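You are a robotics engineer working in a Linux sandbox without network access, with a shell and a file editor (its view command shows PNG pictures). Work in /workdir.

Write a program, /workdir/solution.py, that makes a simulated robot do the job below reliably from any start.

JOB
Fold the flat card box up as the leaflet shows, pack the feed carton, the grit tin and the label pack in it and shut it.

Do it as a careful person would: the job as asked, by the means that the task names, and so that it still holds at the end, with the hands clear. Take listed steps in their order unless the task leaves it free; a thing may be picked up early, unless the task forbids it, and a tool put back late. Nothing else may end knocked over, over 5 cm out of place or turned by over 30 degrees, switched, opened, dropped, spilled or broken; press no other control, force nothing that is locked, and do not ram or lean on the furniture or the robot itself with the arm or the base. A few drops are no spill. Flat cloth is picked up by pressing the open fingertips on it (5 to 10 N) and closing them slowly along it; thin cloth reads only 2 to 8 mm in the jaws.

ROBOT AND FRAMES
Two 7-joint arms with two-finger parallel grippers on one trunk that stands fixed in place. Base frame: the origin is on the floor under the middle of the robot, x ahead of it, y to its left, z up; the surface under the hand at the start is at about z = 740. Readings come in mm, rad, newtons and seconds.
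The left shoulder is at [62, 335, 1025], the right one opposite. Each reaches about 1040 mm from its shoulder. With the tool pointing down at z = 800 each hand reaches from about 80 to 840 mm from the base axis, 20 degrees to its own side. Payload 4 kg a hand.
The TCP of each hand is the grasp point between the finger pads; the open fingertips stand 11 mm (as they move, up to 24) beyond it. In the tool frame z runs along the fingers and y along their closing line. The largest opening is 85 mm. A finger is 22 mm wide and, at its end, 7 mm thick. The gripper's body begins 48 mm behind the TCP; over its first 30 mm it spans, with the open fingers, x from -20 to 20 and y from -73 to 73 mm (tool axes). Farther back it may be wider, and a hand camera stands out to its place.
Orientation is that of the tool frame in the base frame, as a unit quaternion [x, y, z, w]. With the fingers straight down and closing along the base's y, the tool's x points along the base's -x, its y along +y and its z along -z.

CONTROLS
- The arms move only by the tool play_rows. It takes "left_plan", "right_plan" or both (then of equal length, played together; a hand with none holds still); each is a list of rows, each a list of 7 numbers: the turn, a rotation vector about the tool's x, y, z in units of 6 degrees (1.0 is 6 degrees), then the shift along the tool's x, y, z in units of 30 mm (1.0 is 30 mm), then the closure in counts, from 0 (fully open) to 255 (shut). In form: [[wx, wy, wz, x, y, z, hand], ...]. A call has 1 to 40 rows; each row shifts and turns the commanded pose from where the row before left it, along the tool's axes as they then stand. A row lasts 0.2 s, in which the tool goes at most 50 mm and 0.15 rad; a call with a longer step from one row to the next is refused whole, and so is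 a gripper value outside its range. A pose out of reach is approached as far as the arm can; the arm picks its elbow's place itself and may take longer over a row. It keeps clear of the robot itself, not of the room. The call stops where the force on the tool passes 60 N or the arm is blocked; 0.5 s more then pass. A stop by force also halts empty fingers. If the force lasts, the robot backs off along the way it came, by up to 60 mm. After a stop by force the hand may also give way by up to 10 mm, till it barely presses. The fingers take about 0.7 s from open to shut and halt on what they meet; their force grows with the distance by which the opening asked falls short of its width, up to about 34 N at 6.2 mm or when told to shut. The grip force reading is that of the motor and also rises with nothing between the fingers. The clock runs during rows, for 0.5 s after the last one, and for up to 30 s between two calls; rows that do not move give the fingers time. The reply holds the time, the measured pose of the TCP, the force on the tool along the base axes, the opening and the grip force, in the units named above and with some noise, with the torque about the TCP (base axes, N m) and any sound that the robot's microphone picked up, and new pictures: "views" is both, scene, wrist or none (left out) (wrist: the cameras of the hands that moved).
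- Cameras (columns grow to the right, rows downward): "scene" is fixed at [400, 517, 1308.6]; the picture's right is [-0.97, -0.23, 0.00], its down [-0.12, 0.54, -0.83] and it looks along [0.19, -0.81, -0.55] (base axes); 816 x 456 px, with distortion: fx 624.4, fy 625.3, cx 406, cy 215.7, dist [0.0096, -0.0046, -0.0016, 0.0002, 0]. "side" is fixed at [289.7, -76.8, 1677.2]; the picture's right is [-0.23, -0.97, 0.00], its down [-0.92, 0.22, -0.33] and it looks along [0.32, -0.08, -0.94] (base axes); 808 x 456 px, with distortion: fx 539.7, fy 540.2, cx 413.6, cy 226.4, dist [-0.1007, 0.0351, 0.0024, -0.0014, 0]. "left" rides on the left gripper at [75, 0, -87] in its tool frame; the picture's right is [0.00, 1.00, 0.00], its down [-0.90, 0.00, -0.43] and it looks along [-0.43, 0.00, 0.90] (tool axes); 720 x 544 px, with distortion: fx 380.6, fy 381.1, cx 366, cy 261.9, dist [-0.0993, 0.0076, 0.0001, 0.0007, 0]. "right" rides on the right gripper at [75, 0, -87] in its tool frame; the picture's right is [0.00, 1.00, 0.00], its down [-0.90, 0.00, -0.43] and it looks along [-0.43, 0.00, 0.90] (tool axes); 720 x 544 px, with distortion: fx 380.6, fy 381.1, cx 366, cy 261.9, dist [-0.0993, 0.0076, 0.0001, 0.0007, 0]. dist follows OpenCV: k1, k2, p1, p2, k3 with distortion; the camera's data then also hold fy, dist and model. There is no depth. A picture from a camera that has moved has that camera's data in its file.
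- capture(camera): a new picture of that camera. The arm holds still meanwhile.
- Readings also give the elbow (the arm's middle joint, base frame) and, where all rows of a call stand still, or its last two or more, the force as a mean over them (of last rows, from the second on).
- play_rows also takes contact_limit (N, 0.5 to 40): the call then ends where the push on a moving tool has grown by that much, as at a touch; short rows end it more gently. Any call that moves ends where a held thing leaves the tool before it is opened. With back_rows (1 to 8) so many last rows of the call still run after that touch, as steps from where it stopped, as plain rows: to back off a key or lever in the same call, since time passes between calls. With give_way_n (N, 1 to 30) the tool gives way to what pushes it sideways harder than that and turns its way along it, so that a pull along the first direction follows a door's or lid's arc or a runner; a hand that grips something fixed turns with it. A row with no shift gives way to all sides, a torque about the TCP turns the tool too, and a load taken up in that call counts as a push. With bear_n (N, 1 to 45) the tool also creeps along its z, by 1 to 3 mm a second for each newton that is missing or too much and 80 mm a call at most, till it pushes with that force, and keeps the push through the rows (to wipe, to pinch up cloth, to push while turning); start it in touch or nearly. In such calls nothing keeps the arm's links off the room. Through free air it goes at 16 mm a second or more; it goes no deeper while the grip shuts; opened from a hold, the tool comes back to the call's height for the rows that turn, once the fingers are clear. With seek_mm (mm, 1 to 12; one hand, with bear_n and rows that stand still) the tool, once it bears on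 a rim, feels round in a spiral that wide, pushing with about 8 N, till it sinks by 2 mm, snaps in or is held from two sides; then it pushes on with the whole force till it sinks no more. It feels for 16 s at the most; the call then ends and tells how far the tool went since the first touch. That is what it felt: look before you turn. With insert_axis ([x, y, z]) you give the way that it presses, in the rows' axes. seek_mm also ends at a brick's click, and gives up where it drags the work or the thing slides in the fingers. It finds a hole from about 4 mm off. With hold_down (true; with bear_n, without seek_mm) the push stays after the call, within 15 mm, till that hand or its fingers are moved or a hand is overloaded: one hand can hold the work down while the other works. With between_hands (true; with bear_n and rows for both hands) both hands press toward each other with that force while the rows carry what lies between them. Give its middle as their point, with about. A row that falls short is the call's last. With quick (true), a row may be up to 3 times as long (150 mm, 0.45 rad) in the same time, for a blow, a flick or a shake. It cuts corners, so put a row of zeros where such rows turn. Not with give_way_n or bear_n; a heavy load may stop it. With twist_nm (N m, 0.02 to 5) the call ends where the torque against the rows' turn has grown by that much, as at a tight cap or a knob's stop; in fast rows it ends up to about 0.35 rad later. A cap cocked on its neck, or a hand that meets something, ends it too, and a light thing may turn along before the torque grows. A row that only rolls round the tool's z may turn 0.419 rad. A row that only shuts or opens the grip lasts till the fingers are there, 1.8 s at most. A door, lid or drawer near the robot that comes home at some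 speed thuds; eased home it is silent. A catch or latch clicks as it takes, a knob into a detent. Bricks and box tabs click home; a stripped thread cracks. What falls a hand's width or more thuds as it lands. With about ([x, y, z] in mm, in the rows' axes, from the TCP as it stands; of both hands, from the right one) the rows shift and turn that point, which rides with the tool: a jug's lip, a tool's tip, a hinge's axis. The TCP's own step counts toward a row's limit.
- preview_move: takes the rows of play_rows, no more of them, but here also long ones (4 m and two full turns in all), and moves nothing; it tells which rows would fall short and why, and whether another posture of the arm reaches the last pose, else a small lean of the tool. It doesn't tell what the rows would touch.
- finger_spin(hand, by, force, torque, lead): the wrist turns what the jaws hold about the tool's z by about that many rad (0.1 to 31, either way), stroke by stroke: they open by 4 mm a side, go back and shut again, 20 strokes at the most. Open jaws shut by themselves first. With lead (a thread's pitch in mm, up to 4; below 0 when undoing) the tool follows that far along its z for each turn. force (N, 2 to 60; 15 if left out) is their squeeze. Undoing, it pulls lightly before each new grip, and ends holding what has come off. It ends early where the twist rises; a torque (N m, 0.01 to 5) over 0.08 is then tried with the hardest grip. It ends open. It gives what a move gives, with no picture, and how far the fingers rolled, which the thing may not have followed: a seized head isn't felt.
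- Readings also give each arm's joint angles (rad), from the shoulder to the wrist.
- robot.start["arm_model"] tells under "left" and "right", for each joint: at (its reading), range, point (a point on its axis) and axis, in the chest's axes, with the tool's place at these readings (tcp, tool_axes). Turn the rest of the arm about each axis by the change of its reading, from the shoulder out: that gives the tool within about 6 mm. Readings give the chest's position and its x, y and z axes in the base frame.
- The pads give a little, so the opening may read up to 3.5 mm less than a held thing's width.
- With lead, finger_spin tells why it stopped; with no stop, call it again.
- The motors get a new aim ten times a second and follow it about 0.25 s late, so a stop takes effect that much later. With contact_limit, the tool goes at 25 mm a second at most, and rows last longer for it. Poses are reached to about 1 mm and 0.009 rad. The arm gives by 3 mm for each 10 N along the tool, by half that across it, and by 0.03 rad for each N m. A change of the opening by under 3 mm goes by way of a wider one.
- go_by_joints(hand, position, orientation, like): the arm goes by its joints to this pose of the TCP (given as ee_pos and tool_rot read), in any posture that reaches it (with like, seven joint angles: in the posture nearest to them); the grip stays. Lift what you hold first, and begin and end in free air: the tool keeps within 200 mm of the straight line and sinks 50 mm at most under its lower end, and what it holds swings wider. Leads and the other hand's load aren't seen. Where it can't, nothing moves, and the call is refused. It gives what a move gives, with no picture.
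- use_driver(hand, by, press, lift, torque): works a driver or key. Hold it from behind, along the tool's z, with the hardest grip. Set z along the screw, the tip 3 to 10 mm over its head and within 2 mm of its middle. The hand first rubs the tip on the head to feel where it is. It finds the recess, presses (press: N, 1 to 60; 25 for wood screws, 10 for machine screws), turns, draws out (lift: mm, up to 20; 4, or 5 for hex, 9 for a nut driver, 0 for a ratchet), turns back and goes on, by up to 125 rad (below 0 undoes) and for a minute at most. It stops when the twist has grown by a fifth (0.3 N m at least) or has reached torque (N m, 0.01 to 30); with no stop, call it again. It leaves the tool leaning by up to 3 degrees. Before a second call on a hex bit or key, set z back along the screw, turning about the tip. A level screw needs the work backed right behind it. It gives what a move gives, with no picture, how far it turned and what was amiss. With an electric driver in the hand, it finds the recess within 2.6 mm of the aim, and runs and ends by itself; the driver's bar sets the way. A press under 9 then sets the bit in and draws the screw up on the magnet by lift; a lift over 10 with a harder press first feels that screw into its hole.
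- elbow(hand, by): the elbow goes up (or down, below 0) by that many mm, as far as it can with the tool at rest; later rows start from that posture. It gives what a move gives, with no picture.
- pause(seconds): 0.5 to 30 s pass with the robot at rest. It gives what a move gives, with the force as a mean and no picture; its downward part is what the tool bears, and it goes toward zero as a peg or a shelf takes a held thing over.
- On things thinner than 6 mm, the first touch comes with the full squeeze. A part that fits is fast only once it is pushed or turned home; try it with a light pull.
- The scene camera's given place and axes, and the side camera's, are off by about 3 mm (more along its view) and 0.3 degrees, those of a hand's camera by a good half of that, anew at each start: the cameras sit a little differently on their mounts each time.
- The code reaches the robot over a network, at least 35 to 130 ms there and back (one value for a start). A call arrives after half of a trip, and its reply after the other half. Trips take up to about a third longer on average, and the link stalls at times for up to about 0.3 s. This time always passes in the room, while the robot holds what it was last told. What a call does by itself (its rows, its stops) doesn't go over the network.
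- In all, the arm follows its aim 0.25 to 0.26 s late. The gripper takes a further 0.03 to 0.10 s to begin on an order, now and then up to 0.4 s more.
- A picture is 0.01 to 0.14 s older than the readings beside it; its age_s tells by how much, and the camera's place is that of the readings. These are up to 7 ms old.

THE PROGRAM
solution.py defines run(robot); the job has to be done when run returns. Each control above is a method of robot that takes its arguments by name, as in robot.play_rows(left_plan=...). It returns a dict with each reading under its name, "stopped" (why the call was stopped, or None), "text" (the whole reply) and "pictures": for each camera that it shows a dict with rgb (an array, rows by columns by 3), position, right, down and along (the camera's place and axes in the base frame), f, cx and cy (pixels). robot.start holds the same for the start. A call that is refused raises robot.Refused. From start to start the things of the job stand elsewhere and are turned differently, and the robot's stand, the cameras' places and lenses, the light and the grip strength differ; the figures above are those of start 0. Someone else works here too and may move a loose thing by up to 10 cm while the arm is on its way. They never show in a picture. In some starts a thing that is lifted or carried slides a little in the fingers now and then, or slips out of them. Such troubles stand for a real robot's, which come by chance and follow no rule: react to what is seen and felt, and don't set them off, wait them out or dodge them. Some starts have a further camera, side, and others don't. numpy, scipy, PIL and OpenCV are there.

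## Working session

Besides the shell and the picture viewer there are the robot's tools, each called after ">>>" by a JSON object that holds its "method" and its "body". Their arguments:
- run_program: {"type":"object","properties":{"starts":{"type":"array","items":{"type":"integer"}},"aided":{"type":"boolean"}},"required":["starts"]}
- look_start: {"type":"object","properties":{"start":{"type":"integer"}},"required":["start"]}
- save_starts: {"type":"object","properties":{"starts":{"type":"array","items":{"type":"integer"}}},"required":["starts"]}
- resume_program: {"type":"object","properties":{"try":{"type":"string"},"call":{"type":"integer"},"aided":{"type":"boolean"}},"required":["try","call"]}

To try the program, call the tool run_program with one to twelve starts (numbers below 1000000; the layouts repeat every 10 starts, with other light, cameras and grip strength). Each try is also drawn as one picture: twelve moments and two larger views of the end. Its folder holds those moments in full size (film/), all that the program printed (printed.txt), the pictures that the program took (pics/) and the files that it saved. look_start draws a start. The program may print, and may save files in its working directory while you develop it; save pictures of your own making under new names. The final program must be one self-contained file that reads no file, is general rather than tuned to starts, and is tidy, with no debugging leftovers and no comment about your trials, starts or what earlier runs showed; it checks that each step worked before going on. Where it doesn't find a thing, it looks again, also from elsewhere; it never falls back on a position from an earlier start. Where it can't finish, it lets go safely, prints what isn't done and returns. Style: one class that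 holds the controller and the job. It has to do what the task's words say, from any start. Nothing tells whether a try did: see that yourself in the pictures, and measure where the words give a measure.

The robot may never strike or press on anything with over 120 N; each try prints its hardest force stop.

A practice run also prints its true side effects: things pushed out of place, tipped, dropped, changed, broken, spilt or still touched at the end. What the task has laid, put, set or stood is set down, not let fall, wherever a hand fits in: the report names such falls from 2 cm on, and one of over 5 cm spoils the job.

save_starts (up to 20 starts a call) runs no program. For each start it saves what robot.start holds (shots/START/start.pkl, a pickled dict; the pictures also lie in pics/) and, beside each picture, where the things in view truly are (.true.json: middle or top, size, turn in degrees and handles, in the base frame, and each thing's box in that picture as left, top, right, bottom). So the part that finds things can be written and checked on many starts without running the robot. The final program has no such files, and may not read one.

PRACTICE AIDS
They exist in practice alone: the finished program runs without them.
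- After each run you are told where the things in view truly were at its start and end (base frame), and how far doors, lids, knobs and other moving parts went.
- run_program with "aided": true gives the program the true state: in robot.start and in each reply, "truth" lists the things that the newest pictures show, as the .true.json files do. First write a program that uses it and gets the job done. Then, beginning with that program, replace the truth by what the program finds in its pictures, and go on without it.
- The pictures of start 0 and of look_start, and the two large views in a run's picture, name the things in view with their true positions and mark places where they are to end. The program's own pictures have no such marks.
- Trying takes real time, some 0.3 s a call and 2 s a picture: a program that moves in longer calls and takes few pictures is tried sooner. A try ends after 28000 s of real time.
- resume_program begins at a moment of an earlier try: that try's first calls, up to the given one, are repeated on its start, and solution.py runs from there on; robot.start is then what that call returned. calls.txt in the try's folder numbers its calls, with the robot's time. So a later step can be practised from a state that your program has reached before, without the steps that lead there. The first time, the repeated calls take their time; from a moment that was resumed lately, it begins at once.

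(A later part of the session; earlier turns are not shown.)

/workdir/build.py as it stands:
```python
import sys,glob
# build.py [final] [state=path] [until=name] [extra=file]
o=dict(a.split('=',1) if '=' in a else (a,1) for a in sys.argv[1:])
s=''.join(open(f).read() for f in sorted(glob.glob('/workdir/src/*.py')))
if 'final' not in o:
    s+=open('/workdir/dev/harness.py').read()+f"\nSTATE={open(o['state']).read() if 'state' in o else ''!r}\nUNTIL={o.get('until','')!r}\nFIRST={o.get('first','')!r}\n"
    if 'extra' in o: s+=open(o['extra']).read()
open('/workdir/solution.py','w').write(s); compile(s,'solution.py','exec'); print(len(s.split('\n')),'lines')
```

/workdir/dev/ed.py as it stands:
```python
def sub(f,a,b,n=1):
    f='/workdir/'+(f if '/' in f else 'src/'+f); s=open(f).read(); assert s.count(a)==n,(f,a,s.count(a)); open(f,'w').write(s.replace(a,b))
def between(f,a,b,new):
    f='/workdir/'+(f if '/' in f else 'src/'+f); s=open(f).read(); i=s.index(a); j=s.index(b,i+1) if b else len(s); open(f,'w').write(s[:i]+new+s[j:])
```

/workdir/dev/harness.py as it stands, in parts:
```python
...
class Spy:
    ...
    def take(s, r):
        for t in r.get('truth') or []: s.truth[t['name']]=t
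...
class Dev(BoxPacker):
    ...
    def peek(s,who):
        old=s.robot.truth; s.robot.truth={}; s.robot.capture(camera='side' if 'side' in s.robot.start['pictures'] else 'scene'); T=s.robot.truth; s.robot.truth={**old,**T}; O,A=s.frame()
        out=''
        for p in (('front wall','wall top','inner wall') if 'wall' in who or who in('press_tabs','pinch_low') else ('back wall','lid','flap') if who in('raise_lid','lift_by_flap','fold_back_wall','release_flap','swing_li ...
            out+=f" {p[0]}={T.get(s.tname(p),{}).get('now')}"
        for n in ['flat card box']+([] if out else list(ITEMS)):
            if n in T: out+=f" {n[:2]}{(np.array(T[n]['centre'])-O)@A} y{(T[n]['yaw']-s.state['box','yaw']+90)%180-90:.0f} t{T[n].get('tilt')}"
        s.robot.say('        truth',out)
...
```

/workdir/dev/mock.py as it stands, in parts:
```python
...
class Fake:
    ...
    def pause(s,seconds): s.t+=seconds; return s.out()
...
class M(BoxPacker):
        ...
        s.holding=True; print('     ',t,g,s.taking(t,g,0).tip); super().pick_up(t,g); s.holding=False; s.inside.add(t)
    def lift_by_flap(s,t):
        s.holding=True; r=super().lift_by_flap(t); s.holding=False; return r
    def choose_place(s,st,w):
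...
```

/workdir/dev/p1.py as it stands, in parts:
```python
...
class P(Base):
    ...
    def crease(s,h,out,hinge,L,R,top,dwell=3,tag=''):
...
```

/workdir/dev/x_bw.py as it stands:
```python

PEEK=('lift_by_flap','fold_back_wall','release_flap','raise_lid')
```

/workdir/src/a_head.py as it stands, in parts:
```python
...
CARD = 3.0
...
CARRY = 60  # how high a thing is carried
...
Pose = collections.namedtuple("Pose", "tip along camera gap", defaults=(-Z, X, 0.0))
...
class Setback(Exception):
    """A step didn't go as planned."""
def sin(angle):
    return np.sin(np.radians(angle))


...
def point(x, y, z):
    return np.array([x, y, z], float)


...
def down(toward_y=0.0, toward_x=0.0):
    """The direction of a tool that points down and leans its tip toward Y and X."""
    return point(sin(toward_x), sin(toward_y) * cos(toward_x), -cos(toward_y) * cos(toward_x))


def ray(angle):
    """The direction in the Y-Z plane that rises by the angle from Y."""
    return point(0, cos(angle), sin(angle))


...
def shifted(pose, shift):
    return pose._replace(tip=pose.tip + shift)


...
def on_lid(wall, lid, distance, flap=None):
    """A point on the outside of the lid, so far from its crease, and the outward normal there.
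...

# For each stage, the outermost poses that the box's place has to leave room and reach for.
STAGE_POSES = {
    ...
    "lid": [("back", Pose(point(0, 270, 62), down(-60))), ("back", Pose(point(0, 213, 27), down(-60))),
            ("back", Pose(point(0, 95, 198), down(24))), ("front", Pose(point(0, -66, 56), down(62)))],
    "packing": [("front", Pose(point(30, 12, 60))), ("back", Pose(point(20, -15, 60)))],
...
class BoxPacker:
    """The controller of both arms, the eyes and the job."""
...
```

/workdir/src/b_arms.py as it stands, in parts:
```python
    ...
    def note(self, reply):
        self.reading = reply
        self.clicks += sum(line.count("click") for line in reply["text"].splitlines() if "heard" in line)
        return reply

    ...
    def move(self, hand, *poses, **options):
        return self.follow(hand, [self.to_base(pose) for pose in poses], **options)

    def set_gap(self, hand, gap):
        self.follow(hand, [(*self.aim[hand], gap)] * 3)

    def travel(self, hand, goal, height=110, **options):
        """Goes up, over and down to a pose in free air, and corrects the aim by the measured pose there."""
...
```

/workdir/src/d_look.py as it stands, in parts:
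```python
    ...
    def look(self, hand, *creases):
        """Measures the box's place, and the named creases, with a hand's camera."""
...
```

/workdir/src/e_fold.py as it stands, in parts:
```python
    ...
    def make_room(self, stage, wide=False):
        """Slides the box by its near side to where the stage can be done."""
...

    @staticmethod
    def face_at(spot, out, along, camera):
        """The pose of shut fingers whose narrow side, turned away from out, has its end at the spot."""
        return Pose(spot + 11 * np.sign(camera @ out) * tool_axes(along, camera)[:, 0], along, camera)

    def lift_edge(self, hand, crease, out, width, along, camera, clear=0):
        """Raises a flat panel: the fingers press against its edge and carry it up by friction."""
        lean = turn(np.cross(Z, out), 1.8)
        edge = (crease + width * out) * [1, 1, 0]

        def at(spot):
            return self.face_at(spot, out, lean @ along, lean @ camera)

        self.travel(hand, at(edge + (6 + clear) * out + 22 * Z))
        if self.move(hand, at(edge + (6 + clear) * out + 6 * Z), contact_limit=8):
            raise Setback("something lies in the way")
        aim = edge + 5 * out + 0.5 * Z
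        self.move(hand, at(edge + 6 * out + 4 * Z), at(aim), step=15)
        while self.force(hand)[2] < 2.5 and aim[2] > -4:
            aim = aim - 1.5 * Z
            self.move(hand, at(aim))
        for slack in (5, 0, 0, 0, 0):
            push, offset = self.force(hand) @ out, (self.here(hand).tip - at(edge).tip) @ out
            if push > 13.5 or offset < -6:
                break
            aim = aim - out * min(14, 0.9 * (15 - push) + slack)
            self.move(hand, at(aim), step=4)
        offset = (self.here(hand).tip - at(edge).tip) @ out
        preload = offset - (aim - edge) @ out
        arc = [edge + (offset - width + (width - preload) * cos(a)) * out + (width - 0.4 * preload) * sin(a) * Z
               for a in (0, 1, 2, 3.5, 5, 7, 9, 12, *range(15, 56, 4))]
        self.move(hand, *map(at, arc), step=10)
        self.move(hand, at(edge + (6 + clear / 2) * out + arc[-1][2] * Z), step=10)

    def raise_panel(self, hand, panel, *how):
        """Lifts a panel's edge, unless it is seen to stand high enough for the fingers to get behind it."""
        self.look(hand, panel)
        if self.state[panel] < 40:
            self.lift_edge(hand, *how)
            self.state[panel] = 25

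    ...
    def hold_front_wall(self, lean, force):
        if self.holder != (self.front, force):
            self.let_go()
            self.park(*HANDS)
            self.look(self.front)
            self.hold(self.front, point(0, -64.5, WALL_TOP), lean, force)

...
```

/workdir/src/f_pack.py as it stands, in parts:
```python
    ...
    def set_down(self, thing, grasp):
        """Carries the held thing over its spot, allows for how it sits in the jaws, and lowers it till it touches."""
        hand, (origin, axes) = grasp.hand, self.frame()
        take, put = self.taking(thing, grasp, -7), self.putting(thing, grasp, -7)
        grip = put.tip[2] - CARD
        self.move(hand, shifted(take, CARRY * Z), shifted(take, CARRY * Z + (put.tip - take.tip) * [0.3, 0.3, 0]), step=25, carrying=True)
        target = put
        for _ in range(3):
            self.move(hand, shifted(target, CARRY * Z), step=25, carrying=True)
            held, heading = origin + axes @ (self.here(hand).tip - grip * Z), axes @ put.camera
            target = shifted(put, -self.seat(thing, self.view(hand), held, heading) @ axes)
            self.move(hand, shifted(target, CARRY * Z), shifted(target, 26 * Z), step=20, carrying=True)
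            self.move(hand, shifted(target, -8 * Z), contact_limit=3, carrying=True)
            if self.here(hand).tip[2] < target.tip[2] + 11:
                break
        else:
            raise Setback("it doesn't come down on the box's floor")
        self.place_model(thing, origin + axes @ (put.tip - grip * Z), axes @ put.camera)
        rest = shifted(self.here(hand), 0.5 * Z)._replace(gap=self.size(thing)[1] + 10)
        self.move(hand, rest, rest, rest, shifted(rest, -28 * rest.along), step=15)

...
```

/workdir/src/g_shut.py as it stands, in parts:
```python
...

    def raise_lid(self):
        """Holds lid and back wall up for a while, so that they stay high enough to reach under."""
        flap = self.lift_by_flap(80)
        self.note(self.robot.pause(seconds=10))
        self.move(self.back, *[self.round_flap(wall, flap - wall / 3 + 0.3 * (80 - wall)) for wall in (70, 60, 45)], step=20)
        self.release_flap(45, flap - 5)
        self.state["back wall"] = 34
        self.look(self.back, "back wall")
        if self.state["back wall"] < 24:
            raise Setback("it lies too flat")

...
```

```bash
cd /workdir && python3 - <<'E'
exec(open('dev/ed.py').read())
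between('e_fold.py','''    @staticmethod
    def round_flap''',None,'''    @staticmethod
    def round_flap(wall, lid, flap, distance=20, gap=0):
        """The pose of jaws that come over the flap's free edge, with their tips so far from its crease."""
        spot, normal = on_lid(wall, lid, distance, flap)
        return Pose(spot - CARD / 2 * normal, -ray(wall + lid + flap), X, gap)

    def lead_lid(self, start, end):
        """Leads the held flap between two sets of angles of back wall, lid and flap."""
        self.move(self.back, *[self.round_flap(*angles) for angles in np.linspace(start, end, 11)[1:]], step=20)

    def lift_by_flap(self):
        """Takes the flap between the jaws and swings the lid up by it, till the back wall meets its ears."""
        hand = self.back
        self.make_room("lid")
        self.hold_front_wall(62, 20)
        self.look(hand, *["back wall"] * bool(self.state["back wall"]), "flap")
        start = self.state["back wall"], 0, self.state["flap"]
        self.travel(hand, self.round_flap(*start, 90, 30), 150)
        self.move(hand, self.round_flap(*start, 19, 30), step=25)
        self.set_gap(hand, 0)
        self.state["back wall"] = 34
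        self.lead_lid(start, LID_UP)
        if self.reading[hand + "_finger_gap"] < 1.2:
            raise Setback("the jaws haven't got the flap")

    def release_flap(self, wall, lid):
        """Eases the flap to where it rests, lets it go and looks at the back wall."""
        self.move(self.back, self.round_flap(wall, lid, 55), step=20)
        self.set_gap(self.back, 30)
        self.move(self.back, self.round_flap(wall, lid, 55, 90, 30), step=20)
        self.look(self.back, "back wall")

    def fold_back_wall(self):
        """Stands the back wall up. Only the shut lid will keep it there, so that is laid open for packing."""
        self.lift_by_flap()
        self.lead_lid(LID_UP, (0, 0, 95))
        self.note(self.robot.pause(seconds=12))
        self.state["back wall"] = 5
        self.release_flap(3, 0)
        if self.state["back wall"] > 16:
            raise Setback("the lid doesn't stay open")
''')
between('g_shut.py','''    def raise_lid(self):''','''    @staticmethod
    def leaning_on''','''    def raise_lid(self):
        """Holds lid and back wall up for a while, so that they stay high enough to reach under."""
        self.lift_by_flap()
        self.note(self.robot.pause(seconds=10))
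        self.lead_lid(LID_UP, (42, 5, 70))
        self.release_flap(42, 5)
        if self.state["back wall"] < 24:
            raise Setback("it lies too flat")

''')
sub('a_head.py','''# For each stage, the outermost''','''# The angles of back wall, lid and flap when the lid is held up by its flap.
LID_UP = (90, 18, 16)

# For each stage, the outermost''')
sub('a_head.py','''("back", Pose(point(0, 95, 198), down(24)))''','''("back", Pose(point(0, 19, 193), down(34)))''')
sub('f_pack.py','''        self.move(hand, shifted(take, CARRY * Z), shifted(take, CARRY * Z + (put.tip - take.tip) * [0.3, 0.3, 0]), step=25, carrying=True)
''','''        lift = (CARRY + 130 * sin(self.state["back wall"]) * (take.tip[1] > 60)) * Z
        self.move(hand, shifted(take, lift), shifted(take, lift + (put.tip - take.tip) * [0.3, 0.3, 0]), step=25, carrying=True)
''')
sub('f_pack.py','''            self.move(hand, shifted(target, CARRY * Z), step=25, carrying=True)
''','''            self.move(hand, shifted(target, lift), step=25, carrying=True)
''')
sub('dev/mock.py','''    def lift_by_flap(s,t):
        s.holding=True; r=super().lift_by_flap(t)''','''    def lift_by_flap(s):
        s.holding=True; r=super().lift_by_flap()''')
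open('dev/x_bw.py','w').write('''
PEEK=('lead_lid','release_flap')
''')
sub('dev/harness.py',"""'lift_by_flap','fold_back_wall',""","""'lead_lid',""")
sub('dev/harness.py',"""if 'wall' in who or""","""if""")
E
(python3 dev/mock.py 0 1 2 3 4 > /tmp/m1.txt 2>&1 & python3 dev/mock.py 5 6 7 8 9 > /tmp/m2.txt 2>&1; wait); cat /tmp/m1.txt /tmp/m2.txt | grep -E "layout|place|back wall|lid|Setback|Not|Error" | cut -c1-140
```

```text
layout 0
      place far side [ 510. -280.  384.] 0.3
      place back ears [ 450. -196.  354.] 0.1
      place lid None 0.2
   folding the back wall {'left': [366.0, 811.0]}
      place lid [ 440. -126.  336.] 0.2
   raising the lid {'right': [208.0, 300.0]}
   shutting the lid {'right': [239.0, 428.0]}
layout 1
      place wings [490. -14. -18.] 0.3
   folding the back wall {'right': [271.0, 597.0]}
   raising the lid {'right': [271.0, 326.0]}
layout 2
      place far side [550. -56. 198.] 0.2
layout 3
      place far side [ 530. -154.  192.] 0.4
   folding the back wall {'left': [382.0, 733.0]}
layout 4
      place far side [530. -84.   0.] 0.4
      place lid [450. -56. -12.] 0.2
   folding the back wall {'right': [258.0, 582.0]}
   raising the lid {'right': [258.0, 330.0]}
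   shutting the lid {'right': [269.0, 473.0]}
layout 5
      place front wall [520. -70. 360.] 0.3
      place lid [440. -56. 348.] 0.2
   folding the back wall {'right': [250.0, 581.0]}
   raising the lid {'right': [250.0, 320.0]}
   shutting the lid {'right': [263.0, 465.0]}
layout 6
      place far side [530.  42. 192.] 0.4
layout 7
      place far side [550. -28. 186.] 0.4
layout 8
layout 9
      place front wall [530. -42. 168.] 0.3
```

```bash
cd /workdir && python3 - <<'E'
exec(open('dev/ed.py').read())
sub('a_head.py','''# The angles of back wall, lid and flap when the lid is held up by its flap.
LID_UP = (90, 18, 16)

''','')
sub('a_head.py','''("back", Pose(point(0, 19, 193), down(34)))''','''("back", Pose(point(0, 26, 196), down(12)))''')
between('e_fold.py','''    def lead_lid''',None,'''    def lead_lid(self, start, end):
        """Leads the held flap between two sets of angles of back wall, lid and flap."""
        self.move(self.back, *[self.round_flap(*angles) for angles in np.linspace(start, end, 11)[1:]], step=20)

    def lift_by_flap(self, top):
        """Takes the flap between the jaws and swings lid and back wall up by it."""
        hand = self.back
        self.make_room("lid")
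        self.hold_front_wall(62, 20)
        self.look(hand, *["back wall"] * bool(self.state["back wall"]), "flap")
        start = self.state["back wall"], 0, self.state["flap"]
        self.travel(hand, self.round_flap(*start, 90, 30), 150)
        self.move(hand, self.round_flap(*start, 19, 30), step=25)
        self.set_gap(hand, 0)
        self.state["back wall"] = 34
        self.lead_lid(start, top)
        if self.reading[hand + "_finger_gap"] < 1.2:
            raise Setback("the jaws haven't got the flap")

    def release_flap(self, wall):
        """Eases the flap to where it rests, lets it go and looks at the back wall."""
        self.move(self.back, self.round_flap(wall, 0, 55), step=20)
        self.set_gap(self.back, 30)
        self.move(self.back, self.round_flap(wall, 0, 55, 90, 30), step=20)
        self.look(self.back, "back wall")

    def fold_back_wall(self):
        """Stands the back wall up against its ears. Only the shut lid will keep it there, so that is laid open for packing."""
        top = 90, 18, -6
        self.lift_by_flap(top)
        self.lead_lid(top, (0, 0, 104))
        self.note(self.robot.pause(seconds=12))
        self.state["back wall"] = 5
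        self.release_flap(3)
        if self.state["back wall"] > 16:
            raise Setback("the lid doesn't stay open")
''')
between('g_shut.py','''    def raise_lid(self):''','''    @staticmethod
    def leaning_on''','''    def raise_lid(self):
        """Holds lid and back wall up for a while, so that they stay high enough to reach under."""
        top = 84, 8, 22
        self.lift_by_flap(top)
        self.note(self.robot.pause(seconds=15))
        self.lead_lid(top, (45, 0, 66))
        self.release_flap(45)
        if self.state["back wall"] < 24:
            raise Setback("it lies too flat")

''')
E
(python3 dev/mock.py 0 1 2 3 4 > /tmp/m1.txt 2>&1 & python3 dev/mock.py 5 6 7 8 9 > /tmp/m2.txt 2>&1; wait); cat /tmp/m1.txt /tmp/m2.txt | grep -E "layout|place|back wall|lid|Setback|Not|Error" | cut -c1-140; python3 -c "
exec(open('dev/tv.py').read())
for a in ((90,18,-6),(84,8,22),(80,0,31),(45,0,66)):
    p=BoxPacker.round_flap(*a); print(a,p.tip,p.tip-333*p.along)"
```

```text
layout 0
      place far side [ 510. -280.  384.] 0.3
      place back ears [ 440. -182.  348.] 0.1
    r=Fake(i); b=M(r); r.b=b; b.inside=set(); print('layout',i); b.run(); print('   calls',r.n,'t',round(r.t))
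TypeError: M.lift_by_flap() takes 1 positional argument but 2 were given
layout 5
      place front wall [520. -70. 360.] 0.3
    r=Fake(i); b=M(r); r.b=b; b.inside=set(); print('layout',i); b.run(); print('   calls',r.n,'t',round(r.t))
TypeError: M.lift_by_flap() takes 1 positional argument but 2 were given
(90, 18, -6) [  0.   26.2 196.6] [  0.  -43.  522.3]
(84, 8, 22) [  0.   63.8 201.4] [  0.  -71.6 505.6]
(80, 0, 31) [  0.   95.9 199.4] [  0.  -23.4 510.3]
(45, 0, 66) [  0.  193.  148.9] [  0.   73.7 459.7]
```

```bash
cd /workdir && sed -i 's/top = 84, 8, 22/top = 84, 6, 20/' src/g_shut.py && sed -i 's/def lift_by_flap(s):/def lift_by_flap(s,t):/; s/super().lift_by_flap()/super().lift_by_flap(t)/' dev/mock.py && (python3 dev/mock.py 0 1 2 3 4 > /tmp/m1.txt 2>&1 & python3 dev/mock.py 5 6 7 8 9 > /tmp/m2.txt 2>&1; wait); cat /tmp/m1.txt /tmp/m2.txt | grep -E "layout|place|back wall|lid|Setback|Not|Error" | cut -c1-140; python3 build.py extra=dev/x_bw.py
```

```text
layout 0
      place far side [ 510. -280.  384.] 0.3
      place back ears [ 440. -182.  348.] 0.1
   folding the back wall {'right': [268.0, 470.0]}
   raising the lid {'right': [268.0, 369.0]}
   shutting the lid {'right': [268.0, 419.0]}
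layout 1
      place wings [520. -28.   0.] 0.4
layout 2
      place far side [550. -56. 198.] 0.2
layout 3
      place far side [ 530. -154.  192.] 0.4
   folding the back wall {'left': [382.0, 733.0]}
layout 4
      place far side [530. -84.   0.] 0.4
layout 5
      place front wall [520. -70. 360.] 0.3
layout 6
      place far side [530.  56. 192.] 0.4
layout 7
      place far side [550. -28. 186.] 0.4
layout 8
layout 9
      place front wall [530. -28. 168.] 0.3
1557 lines
```

>>> {"method": "run_program", "body": {"starts": [90,93,95,96], "aided": true}}

```text
start 90: the program ran to its end; ended at 775 s after 372 calls; force stops 0; side effects: none; picture: runs/064_start90/film.png
truly, at the start (base frame, mm): flat card box middle [523.0, -253.0, 741.0], turned -3.0 degrees; feed carton middle [643.0, 53.0, 749.0], turned 148.0 degrees; flat card box inside top [523.0, -251.0, 743.0], turned -3.0 degrees; grit tin middle [704.0, -104.0, 749.0], turned -10.0 degrees; label pack middle [714.0, -265.0, 749.0], turned -71.0 degrees; flat card box inner wall middle [516.0, -404.0, 741.0], turned to 0.0 degrees (shut 90.0, open 0.0); flat card box wall top middle [517.0, -377.0, 741.0], turned to -0.0 degrees (shut 90.0, open 0.0); flat card box front wall middle [518.0, -349.0, 741.0], turned to -0.0 degrees (shut 90.0, open 0.0); flat card box right front ear middle [624.0, -355.0, 741.0], turned to -0.0 degrees (shut 90.0, open 0.0); flat card box left front ear middle [412.0, -345.0, 741.0], turned to -0.0 degrees (shut 90.0, open 0.0); flat card box left lid wing middle [437.0, -58.0, 741.0], turned to 0.0 degrees (shut 90.0, open 0.0); flat card box lid flap middle [536.0, 20.0, 741.0], turned to 0.0 degrees (shut 90.0, open 0.0); flat card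 box right side middle [629.0, -258.0, 741.0], turned to -0.0 degrees (shut 90.0, open 0.0); flat card box left side middle [417.0, -248.0, 741.0], turned to -0.0 degrees (shut 90.0, open 0.0); flat card box lid middle [532.0, -66.0, 741.0], turned to -0.0 degrees (shut 90.0, open 0.0); flat card box left back ear middle [422.0, -152.0, 741.0], turned to 0.0 degrees (shut 90.0, open 0.0)
truly, at the end (base frame, mm): flat card box middle [440.0, -159.0, 741.0], turned -12.0 degrees; feed carton middle [408.0, -181.0, 752.0], turned 168.0 degrees; flat card box inside top [440.0, -157.0, 743.0], turned -12.0 degrees; grit tin middle [480.0, -187.0, 752.0], turned -4.0 degrees; label pack middle [447.0, -131.0, 752.0], turned -12.0 degrees; flat card box wall top middle [426.0, -226.0, 791.0], turned to 78.9 degrees (shut 90.0, open 0.0); flat card box left front ear middle [374.0, -215.0, 766.0], turned to 89.6 degrees (shut 90.0, open 0.0); flat card box front wall middle [425.0, -229.0, 766.0], turned to 89.5 degrees (shut 90.0, open 0.0); flat card box lid flap middle [427.0, -218.0, 771.0], turned to 87.1 degrees (shut 90.0, open 0.0); flat card box inner wall middle [426.0, -222.0, 768.0], turned to 100.1 degrees (shut 90.0, open 0.0); flat card box right front ear middle [477.0, -237.0, 766.0], turned to 89.6 degrees (shut 90.0, open 0.0); flat card box left lid wing middle [366.0, -139.0, 772.0], turned to 91.8 degrees (shut 90.0, open 0.0); flat card box lid middle [441.0, -152.0, 791.0], turned to 92.5 degrees (shut 90.0, open 0.0); flat card box left side middle [360.0, -142.0, 766.0], turned to 89.4 degrees (shut 90.0, open 0.0); flat card box left back ear middle [401.0, -81.0, 766.0], turned to 89.4 degrees (shut 90.0, open 0.0); flat card box back wall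 middle [455.0, -88.0, 766.0], turned to 87.4 degrees (shut 90.0, open 0.0)
truly, parts that move: flat card box inner wall turns from 90 (shut) to 0 (open) degrees: 0 at the start, 0 to 144.1 on the way, 100.1 at the end; flat card box wall top turns from 90 (shut) to 0 (open) degrees: -0 at the start, -0 to 80.8 on the way, 78.9 at the end; flat card box front wall turns from 90 (shut) to 0 (open) degrees: -0 at the start, -0.1 to 90.6 on the way, 89.5 at the end; flat card box right front ear turns from 90 (shut) to 0 (open) degrees: -0 at the start, -12.3 to 148.4 on the way, 89.6 at the end; flat card box left front ear turns from 90 (shut) to 0 (open) degrees: -0 at the start, -23 to 149.6 on the way, 89.6 at the end; flat card box left lid wing turns from 90 (shut) to 0 (open) degrees: 0 at the start, 0 to 160.3 on the way, 91.8 at the end; flat card box lid flap turns from 90 (shut) to 0 (open) degrees: 0 at the start, -5.4 to 116.2 on the way, 87.1 at the end; flat card box right side turns from 90 (shut) to 0 (open) degrees: -0 at the start, -0 to 140.5 on the way, 89.2 at the end
Setback in packing the label pack: stopped in row 7 (right hand): the held thing left the tool; the commanded pose is now the measured one
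  at call 299
The box is folded, packed and shut.
calls 372 t 774.8 cpu 35 wall 1379

start 93: the program ran to its end; ended at 755 s after 351 calls; force stops 0; side effects: none; picture: runs/064_start93/film.png
truly, at the start (base frame, mm): flat card box middle [645.0, -249.0, 741.0], turned -176.0 degrees; feed carton middle [709.0, 132.0, 749.0], turned 33.0 degrees; flat card box inside top [645.0, -251.0, 743.0], turned -176.0 degrees; grit tin middle [650.0, 24.0, 749.0], turned 1.0 degrees; label pack middle [797.0, -161.0, 749.0], turned 92.0 degrees; flat card box right back ear middle [545.0, -351.0, 741.0], turned to 0.0 degrees (shut 90.0, open 0.0); flat card box right side middle [539.0, -256.0, 741.0], turned to -0.0 degrees (shut 90.0, open 0.0); flat card box right lid wing middle [562.0, -445.0, 741.0], turned to 0.0 degrees (shut 90.0, open 0.0); flat card box back wall middle [651.0, -345.0, 741.0], turned to -0.0 degrees (shut 90.0, open 0.0); flat card box right front ear middle [533.0, -158.0, 741.0], turned to -0.0 degrees (shut 90.0, open 0.0); flat card box lid middle [657.0, -436.0, 741.0], turned to 0.0 degrees (shut 90.0, open 0.0); flat card box front wall middle [639.0, -153.0, 741.0], turned to -0.0 degrees (shut 90.0, open 0.0); flat card box inner wall middle [636.0, -98.0, 741.0], turned to 0.0 degrees (shut 90.0, open 0.0); red tray middle [540.0, 365.0, 760.0], turned -90.0 degrees; flat card box wall top middle [637.0, -125.0, 741.0], turned to -0.0 degrees (shut 90.0, open 0.0); flat card box lid flap middle [662.0, -522.0, 741.0], turned to 0.0 degrees (shut 90.0, open 0.0)
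truly, at the end (base frame, mm): flat card box middle [533.0, -147.0, 741.0], turned -168.0 degrees; feed carton middle [502.0, -126.0, 752.0], turned 12.0 degrees; flat card box inside top [534.0, -149.0, 743.0], turned -168.0 degrees; grit tin middle [568.0, -118.0, 752.0], turned 2.0 degrees; label pack middle [538.0, -177.0, 752.0], turned 11.0 degrees; flat card box wall top middle [520.0, -80.0, 791.0], turned to 78.2 degrees (shut 90.0, open 0.0); flat card box front wall middle [519.0, -77.0, 766.0], turned to 89.5 degrees (shut 90.0, open 0.0); flat card box lid flap middle [521.0, -88.0, 771.0], turned to 87.3 degrees (shut 90.0, open 0.0); flat card box inner wall middle [520.0, -84.0, 768.0], turned to 100.8 degrees (shut 90.0, open 0.0); flat card box right lid wing middle [459.0, -167.0, 772.0], turned to 90.3 degrees (shut 90.0, open 0.0); flat card box right side middle [453.0, -164.0, 766.0], turned to 89.2 degrees (shut 90.0, open 0.0); flat card box lid middle [535.0, -154.0, 791.0], turned to 92.3 degrees (shut 90.0, open 0.0); flat card box right back ear middle [494.0, -225.0, 766.0], turned to 89.4 degrees (shut 90.0, open 0.0); flat card box back wall middle [548.0, -219.0, 766.0], turned to 87.4 degrees (shut 90.0, open 0.0); flat card box left lid wing middle [610.0, -136.0, 772.0], turned to 89.2 degrees (shut 90.0, open 0.0); flat card box left back ear middle [600.0, -203.0, 766.0], turned to 89.4 degrees (shut 90.0, open 0.0)
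truly, parts that move: flat card box right back ear turns from 90 (shut) to 0 (open) degrees: 0 at the start, -14.6 to 171.5 on the way, 89.4 at the end; flat card box right side turns from 90 (shut) to 0 (open) degrees: -0 at the start, -0 to 141.6 on the way, 89.2 at the end; flat card box right lid wing turns from 90 (shut) to 0 (open) degrees: 0 at the start, 0 to 158.3 on the way, 90.3 at the end; flat card box back wall turns from 90 (shut) to 0 (open) degrees: -0 at the start, -0.7 to 90.6 on the way, 87.4 at the end; flat card box right front ear turns from 90 (shut) to 0 (open) degrees: -0 at the start, -14.6 to 151.9 on the way, 89.6 at the end; flat card box lid turns from 90 (shut) to 0 (open) degrees: 0 at the start, -0.6 to 92.3 on the way, 92.3 at the end; flat card box front wall turns from 90 (shut) to 0 (open) degrees: -0 at the start, -0.2 to 91.8 on the way, 89.5 at the end; flat card box inner wall turns from 90 (shut) to 0 (open) degrees: 0 at the start, 0 to 146.1 on the way, 100.8 at the end
The box is folded, packed and shut.
calls 351 t 755.3 cpu 36 wall 1370

start 95: the program ran to its end; ended at 711 s after 325 calls; force stops 0; side effects: none; picture: runs/064_start95/film.png
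truly, at the start (base frame, mm): flat card box middle [512.0, -74.0, 741.0], turned -18.0 degrees; feed carton middle [727.0, 192.0, 749.0], turned 67.0 degrees; flat card box inside top [513.0, -72.0, 743.0], turned -18.0 degrees; grit tin middle [739.0, 83.0, 749.0], turned -93.0 degrees; label pack middle [630.0, -259.0, 749.0], turned -81.0 degrees; flat card box left lid wing middle [482.0, 137.0, 741.0], turned to 0.0 degrees (shut 90.0, open 0.0); flat card box left back ear middle [442.0, 51.0, 741.0], turned to 0.0 degrees (shut 90.0, open 0.0); flat card box wall top middle [473.0, -191.0, 741.0], turned to -0.0 degrees (shut 90.0, open 0.0); flat card box front wall middle [482.0, -165.0, 741.0], turned to -0.0 degrees (shut 90.0, open 0.0); flat card box inner wall middle [464.0, -218.0, 741.0], turned to 0.0 degrees (shut 90.0, open 0.0); flat card box left front ear middle [381.0, -133.0, 741.0], turned to -0.0 degrees (shut 90.0, open 0.0); flat card box lid middle [571.0, 104.0, 741.0], turned to -0.0 degrees (shut 90.0, open 0.0); flat card box back wall middle [543.0, 18.0, 741.0], turned to -0.0 degrees (shut 90.0, open 0.0); flat card box left side middle [412.0, -40.0, 741.0], turned to -0.0 degrees (shut 90.0, open 0.0); flat card box lid flap middle [599.0, 186.0, 741.0], turned to 0.0 degrees (shut 90.0, open 0.0); flat card box right front ear middle [582.0, -200.0, 741.0], turned to -0.0 degrees (shut 90.0, open 0.0)
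truly, at the end (base frame, mm): flat card box middle [522.0, -75.0, 741.0], turned 1.0 degrees; feed carton middle [495.0, -104.0, 752.0], turned 1.0 degrees; flat card box inside top [522.0, -74.0, 743.0], turned 1.0 degrees; grit tin middle [565.0, -96.0, 752.0], turned -95.0 degrees; label pack middle [523.0, -45.0, 752.0], turned 1.0 degrees; flat card box wall top middle [523.0, -144.0, 791.0], turned to 79.9 degrees (shut 90.0, open 0.0); flat card box left front ear middle [471.0, -145.0, 766.0], turned to 89.6 degrees (shut 90.0, open 0.0); flat card box front wall middle [523.0, -147.0, 766.0], turned to 89.5 degrees (shut 90.0, open 0.0); flat card box inner wall middle [523.0, -140.0, 768.0], turned to 99.2 degrees (shut 90.0, open 0.0); flat card box lid flap middle [523.0, -136.0, 770.0], turned to 86.9 degrees (shut 90.0, open 0.0); flat card box right front ear middle [576.0, -143.0, 766.0], turned to 89.6 degrees (shut 90.0, open 0.0); flat card box left lid wing middle [445.0, -72.0, 772.0], turned to 89.3 degrees (shut 90.0, open 0.0); flat card box left side middle [441.0, -77.0, 766.0], turned to 89.3 degrees (shut 90.0, open 0.0); flat card box lid middle [522.0, -68.0, 790.0], turned to 92.8 degrees (shut 90.0, open 0.0); flat card box left back ear middle [467.0, -8.0, 766.0], turned to 89.5 degrees (shut 90.0, open 0.0); flat card box back wall middle [521.0, -3.0, 766.0], turned to 87.5 degrees (shut 90.0, open 0.0)
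truly, parts that move: flat card box left lid wing turns from 90 (shut) to 0 (open) degrees: 0 at the start, 0 to 155.8 on the way, 89.3 at the end; flat card box left back ear turns from 90 (shut) to 0 (open) degrees: 0 at the start, -17.2 to 172 on the way, 89.5 at the end; flat card box wall top turns from 90 (shut) to 0 (open) degrees: -0 at the start, -0 to 81.7 on the way, 79.9 at the end; flat card box front wall turns from 90 (shut) to 0 (open) degrees: -0 at the start, -0.2 to 90.5 on the way, 89.5 at the end; flat card box inner wall turns from 90 (shut) to 0 (open) degrees: 0 at the start, 0 to 147.8 on the way, 99.2 at the end; flat card box left front ear turns from 90 (shut) to 0 (open) degrees: -0 at the start, -17.2 to 151.4 on the way, 89.6 at the end; flat card box lid turns from 90 (shut) to 0 (open) degrees: -0 at the start, -0.4 to 92.8 on the way, 92.8 at the end; flat card box back wall turns from 90 (shut) to 0 (open) degrees: -0 at the start, -1 to 90.6 on the way, 87.5 at the end
The box is folded, packed and shut.
calls 325 t 711.4 cpu 34 wall 1282

start 96: the program ran to its end; ended at 757 s after 344 calls; force stops 0; side effects: none; picture: runs/064_start96/film.png
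truly, at the start (base frame, mm): flat card box middle [601.0, 90.0, 741.0], turned 172.0 degrees; feed carton middle [792.0, 202.0, 749.0], turned -114.0 degrees; flat card box inside top [601.0, 88.0, 743.0], turned 172.0 degrees; grit tin middle [811.0, -68.0, 749.0], turned -93.0 degrees; label pack middle [732.0, -230.0, 749.0], turned -55.0 degrees; flat card box lid flap middle [561.0, -181.0, 741.0], turned to 0.0 degrees (shut 90.0, open 0.0); flat card box right front ear middle [511.0, 202.0, 741.0], turned to -0.0 degrees (shut 90.0, open 0.0); flat card box right side middle [496.0, 105.0, 741.0], turned to -0.0 degrees (shut 90.0, open 0.0); flat card box right lid wing middle [479.0, -85.0, 741.0], turned to 0.0 degrees (shut 90.0, open 0.0); flat card box lid middle [574.0, -95.0, 741.0], turned to 0.0 degrees (shut 90.0, open 0.0); flat card box front wall middle [615.0, 185.0, 741.0], turned to -0.0 degrees (shut 90.0, open 0.0); flat card box wall top middle [619.0, 213.0, 741.0], turned to -0.0 degrees (shut 90.0, open 0.0); flat card box inner wall middle [623.0, 240.0, 741.0], turned to 0.0 degrees (shut 90.0, open 0.0); flat card box left lid wing middle [668.0, -112.0, 741.0], turned to 0.0 degrees (shut 90.0, open 0.0); flat card box right back ear middle [483.0, 11.0, 741.0], turned to 0.0 degrees (shut 90.0, open 0.0); flat card box back wall middle [587.0, -5.0, 741.0], turned to -0.0 degrees (shut 90.0, open 0.0)
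truly, at the end (base frame, mm): flat card box middle [527.0, 58.0, 741.0], turned -168.0 degrees; feed carton middle [494.0, 79.0, 752.0], turned -168.0 degrees; flat card box inside top [527.0, 57.0, 743.0], turned -168.0 degrees; grit tin middle [566.0, 85.0, 752.0], turned -95.0 degrees; label pack middle [534.0, 31.0, 752.0], turned 12.0 degrees; flat card box wall top middle [513.0, 125.0, 791.0], turned to 78.4 degrees (shut 90.0, open 0.0); flat card box front wall middle [512.0, 129.0, 766.0], turned to 89.5 degrees (shut 90.0, open 0.0); flat card box inner wall middle [514.0, 122.0, 768.0], turned to 100.6 degrees (shut 90.0, open 0.0); flat card box lid flap middle [514.0, 117.0, 770.0], turned to 87.0 degrees (shut 90.0, open 0.0); flat card box right lid wing middle [453.0, 38.0, 772.0], turned to 92.6 degrees (shut 90.0, open 0.0); flat card box lid middle [529.0, 51.0, 790.0], turned to 92.7 degrees (shut 90.0, open 0.0); flat card box right side middle [447.0, 41.0, 766.0], turned to 89.3 degrees (shut 90.0, open 0.0); flat card box right back ear middle [488.0, -20.0, 766.0], turned to 89.8 degrees (shut 90.0, open 0.0); flat card box back wall middle [542.0, -13.0, 766.0], turned to 87.5 degrees (shut 90.0, open 0.0); flat card box left lid wing middle [603.0, 70.0, 772.0], turned to 91.0 degrees (shut 90.0, open 0.0); flat card box left side middle [607.0, 75.0, 766.0], turned to 89.3 degrees (shut 90.0, open 0.0)
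truly, parts that move: flat card box lid flap turns from 90 (shut) to 0 (open) degrees: 0 at the start, -5.3 to 118.8 on the way, 87 at the end; flat card box right front ear turns from 90 (shut) to 0 (open) degrees: -0 at the start, -21.8 to 149.9 on the way, 89.6 at the end; flat card box right side turns from 90 (shut) to 0 (open) degrees: -0 at the start, -0 to 143.9 on the way, 89.3 at the end; flat card box right lid wing turns from 90 (shut) to 0 (open) degrees: 0 at the start, 0 to 162 on the way, 92.6 at the end; flat card box lid turns from 90 (shut) to 0 (open) degrees: 0 at the start, -0.8 to 92.7 on the way, 92.7 at the end; flat card box front wall turns from 90 (shut) to 0 (open) degrees: -0 at the start, -0.2 to 90.6 on the way, 89.5 at the end; flat card box wall top turns from 90 (shut) to 0 (open) degrees: -0 at the start, -0 to 80.4 on the way, 78.4 at the end; flat card box inner wall turns from 90 (shut) to 0 (open) degrees: 0 at the start, 0 to 144.5 on the way, 100.6 at the end
Setback in packing the feed carton: the jaws haven't got it
  at call 235
The box is folded, packed and shut.
calls 344 t 756.4 cpu 36 wall 1370
```

```bash
cd /workdir && for s in 90 93 95 96; do echo "-- $s"; (awk '/===== folding the back wall/,/===== packing/' runs/064_start$s/log.txt;  awk '/===== raising/,/===== shutting/' runs/064_start$s/log.txt) | grep -A1 "lead_lid\|look . ('back wall',)" | grep -v "^--\| end " | sed 's/fw=90.*iw=95[^ ]*//; s/ns=90.*//; s/oF.*//; s/  */ /g' | cut -c1-150; done; awk '/===== shutting/,0' runs/064_start93/log.txt | cut -c1-150
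```

```text
-- 90
241 lead_lid l tip[ 0.1 26.8 196.4] d[ 0.1 0.5 -0.1] F[-0.1 1.5 1.3] g3.1 
242 truth b=None l=16.6 f=-5.4 fl[-0.5 0.7 1.9] y-0 t1
243 lead_lid l tip[ 0.5 249.4 20.8] d[ 0.5 0.8 -0.1] F[-0.9 1.7 1.2] g2.8 
244 truth b=None l=0.6 f=103.4 fl[-0.5 0.7 0.9] y-0 t0
253 look l ('back wall',) True q1.00 [ 440.6 -153.6 348.2] err 0.5 0.6 yaw 0.2 bw=3/3 fl=56/55 
340 lead_lid l tip[ -1.1 69.7 201.1] d[-0.9 -0.2 -1. ] F[-1.2 1.8 -0.1] g3.3 
341 truth b=None l=8.6 f=18.9 fl[-0.4 0.8 2.9] y-0 t1
343 lead_lid l tip[ -0. 192. 149.] d[-0. -0.9 0.2] F[ 0.4 -0.4 -0.8] g2.8 
344 truth b=None l=4.4 f=62.9 fl[0.6 1. 1.9] y-0 t0
352 look l ('back wall',) True q0.98 [ 441. -154.3 347.9] err 0.0 -0.3 yaw -0.1 bw=36/4 fl=56/50 
-- 93
244 lead_lid r tip[ -0.9 27. 197.7] d[-0.9 0.6 1.2] F[2.5 1.6 0.8] g3.2 
245 truth b=None l=15.7 f=-4.3 fl[-0.7 -0.2 2. ] y-1 t1
246 lead_lid r tip[ -0.5 249.1 20.7] d[-0.5 0.4 -0.2] F[-0.3 1.2 -0.2] g3.2 
247 truth b=None l=0.4 f=103.3 fl[ 0.3 -0. 1. ] y0 t0
256 look r ('back wall',) True q0.98 [ 532.9 -152.4 191.5] err 0.1 -0.6 yaw -0.5 bw=3/4 fl=56/54 
319 lead_lid r tip[ -0.7 71. 201.5] d[-0.7 1.1 -0.5] F[-1.5 0.9 0.1] g3.1 
320 truth b=None l=7.9 f=19.4 fl[-0.4 0.3 4. ] y1 t2
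322 lead_lid r tip[ 0.8 194.2 148.1] d[ 0.8 1.3 -0.7] F[-2. -0.4 -0.8] g3.1 
323 truth b=None l=3.5 f=64.2 fl[0.6 0.5 3. ] y1 t2
331 look r ('back wall',) True q0.98 [ 534. -152.6 191.9] err -0.2 0.6 yaw -0.1 bw=35/5 fl=59/49 
-- 95
216 lead_lid l tip[ -0. 26.7 196.1] d[ 0.1 0.4 -0.4] F[1.8 0.8 1.7] g3.0 
217 truth b=None l=17.2 f=-5.5 fl[0.6 0.5 1.8] y-1 t0
218 lead_lid l tip[ 0.6 249.7 20.7] d[ 0.6 1.1 -0.2] F[-0.1 2.3 0. ] g2.9 
219 truth b=None l=0.2 f=103.5 fl[0.6 0.5 0.8] y-1 t0
228 look l ('back wall',) True q0.99 [520.8 -69.6 360.6] err -0.2 -0.6 yaw 0.6 bw=3/4 fl=57/54 
293 lead_lid l tip[ 0.2 70.4 202.6] d[0.4 0.6 0.6] F[-2. 0.3 0.7] g3.3 
294 truth b=None l=9.5 f=19.6 fl[0.2 0.3 1.8] y0 t0
296 lead_lid l tip[ 1. 193.5 149.9] d[0.9 0.5 1.1] F[-0.4 -0.3 0.4] g3.3 
297 truth b=None l=4.9 f=64.6 fl[1.2 0.3 1.8] y-1 t0
305 look l ('back wall',) True q0.98 [520.8 -70.6 360.5] err -1.3 -0.6 yaw 0.5 bw=36/4 fl=51/50 
-- 96
214 lead_lid r tip[ -0.4 27.3 196.5] d[-0.4 1. -0. ] F[1.9 2.1 0.6] g3.0 
215 truth b=None l=15.1 f=-5.3 fl[0.9 1.4 3.9] y0 t2
216 lead_lid r tip[ 0.1 250.8 19.9] d[ 0.1 2.2 -1. ] F[-0.5 2.6 0.8] g2.6 
217 truth b=None l=0.7 f=102.4 fl[0.9 1.4 0.9] y0 t0
226 look r ('back wall',) True q0.96 [528.5 53.4 191.5] err -0.4 -0.5 yaw -0.5 bw=3/4 fl=56/53 
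312 lead_lid r tip[ -1.2 71.3 203.8] d[-1.1 1.5 1.8] F[-2.4 0.7 -0.6] g3.0 
313 truth b=None l=7.4 f=19.6 fl[0.4 1. 3.9] y0 t2
315 lead_lid r tip[ 0.7 193. 151. ] d[0.7 0.2 2.2] F[-1. 0.6 -0.2] g3.0 
316 truth b=None l=3.2 f=63.4 fl[0.4 1. 2.9] y0 t1
324 look r ('back wall',) True q0.97 [528.7 53. 192.2] err -0.3 -0.1 yaw 0.2 bw=35/5 fl=56/50 
331 ===== shutting the lid 713s
332   travel r tip[  0.2 269.7  59.6] d[ 0.2 -0.3 -2.5] F[ 0.2 -0.5 -0.6] g0.0 oF[ 0.7  0.8 17.9]
333   swing_lid_over r tip[ -0.6  -5.1 110.2] d[-0.5  0.6  0.6] F[-0.2  0.7  1.5] g0.0 oF[ 0.4 -0.1 17. ]
334   swing_lid_over l tip[ -0.8 -99.7  66.7] d[-0.9  0.3  0.7] F[ 0.3 -0.4 -0.3] g0.0
335   swing_lid_over r tip[  0.2 -13.5  99.1] d[ 0.2  0.2 -0. ] F[0.4 1.4 1.2] g0.0
336   tuck_flap l tip[ -0.7 -90.4 150.3] d[-0.7 -0.4  0.3] F[ 0.6  0.3 -0.1] g42.2
337   tuck_flap l tip[ -0.8 -52.7 104.1] d[-0.8 -1.6 -0.1] F[-0.1 -0.1  0.6] g42.2
338   tuck_flap r tip[-0.6 92.9 40.9] d[-0.6  0.9  0.8] F[-0.3 -0.6 -0.7] g0.0
339   tuck_flap r tip[-0.1 76.3 34.9] d[-0.1  0.8  0.2] F[0.5 0.3 0.1] g0.0
340   work l tip[ -0.1 -37.   95.7] d[-0.2 -1.2  1.3] F[-0.7 -2.7  1.9] g25.3
341   work l tip[ -1.1 -47.   68.3] d[-1.2 -1.8  0.6] F[-0.  -2.8  0.9] g27.2
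342   work l tip[ -1.  -58.7  64.8] d[-1.1 -1.9 -0.7] F[-0.1  1.   0.3] g50.1
343   work l tip[ -0.4 -58.   60.6] d[-0.4 -1.5  0.4] F[ 1.7 -0.8  2. ] g50.1
344   work l tip[ -0.3 -57.3  53.9] d[-0.4 -0.5 -0.1] F[-0.1  0.6  1.4] g47.9
345   work l tip[  0.3 -58.2  48.8] d[ 0.3 -1.  -0.5] F[ 1.2 -1.2  0.6] g47.9
346   work l tip[ -0.1 -58.7  45.3] d[-0.  -1.4 -0.1] F[-0.9  1.8  1.5] g47.5
347   tuck_flap l tip[  0.  -59.6  85.6] d[ 0.1 -0.9 -2.7] F[ 0.  -0.5 -0.2] g64.1
348   tuck_flap r tip[  1.3 129.6 151.1] d[ 1.3 -0.5  1.2] F[ 0.1 -0.1  0.2] g0.0
349   travel l tip[ -70.4 -173.3  195.4] d[-2.4 -3.3  0.4] F[ 0.   0.  -0.2] g0.0
350   travel r tip[-67.9 250.6 196.1] d[0.1 0.7 1.1] F[-0.5  0.7  0.4] g0.0
351 look l ('back wall+lid', 'lid') True q1.00 [ 533.5 -148.4  191.6]  err 0.2 1.5 yaw -0.4 fw=90/90 wt=85/78 iw=95/101 bw=88/87 l=90/92 fl=90/87 ns=9
351 end [ 533.5 -148.4  191.6]  err 0.2 1.5 yaw -0.4 fw=90/90 wt=85/78 iw=95/101 bw=88/87 l=90/92 fl=90/87 ns=90/89 nfe=90/90 nbe=93/89 nw=93/90 fs=90
```

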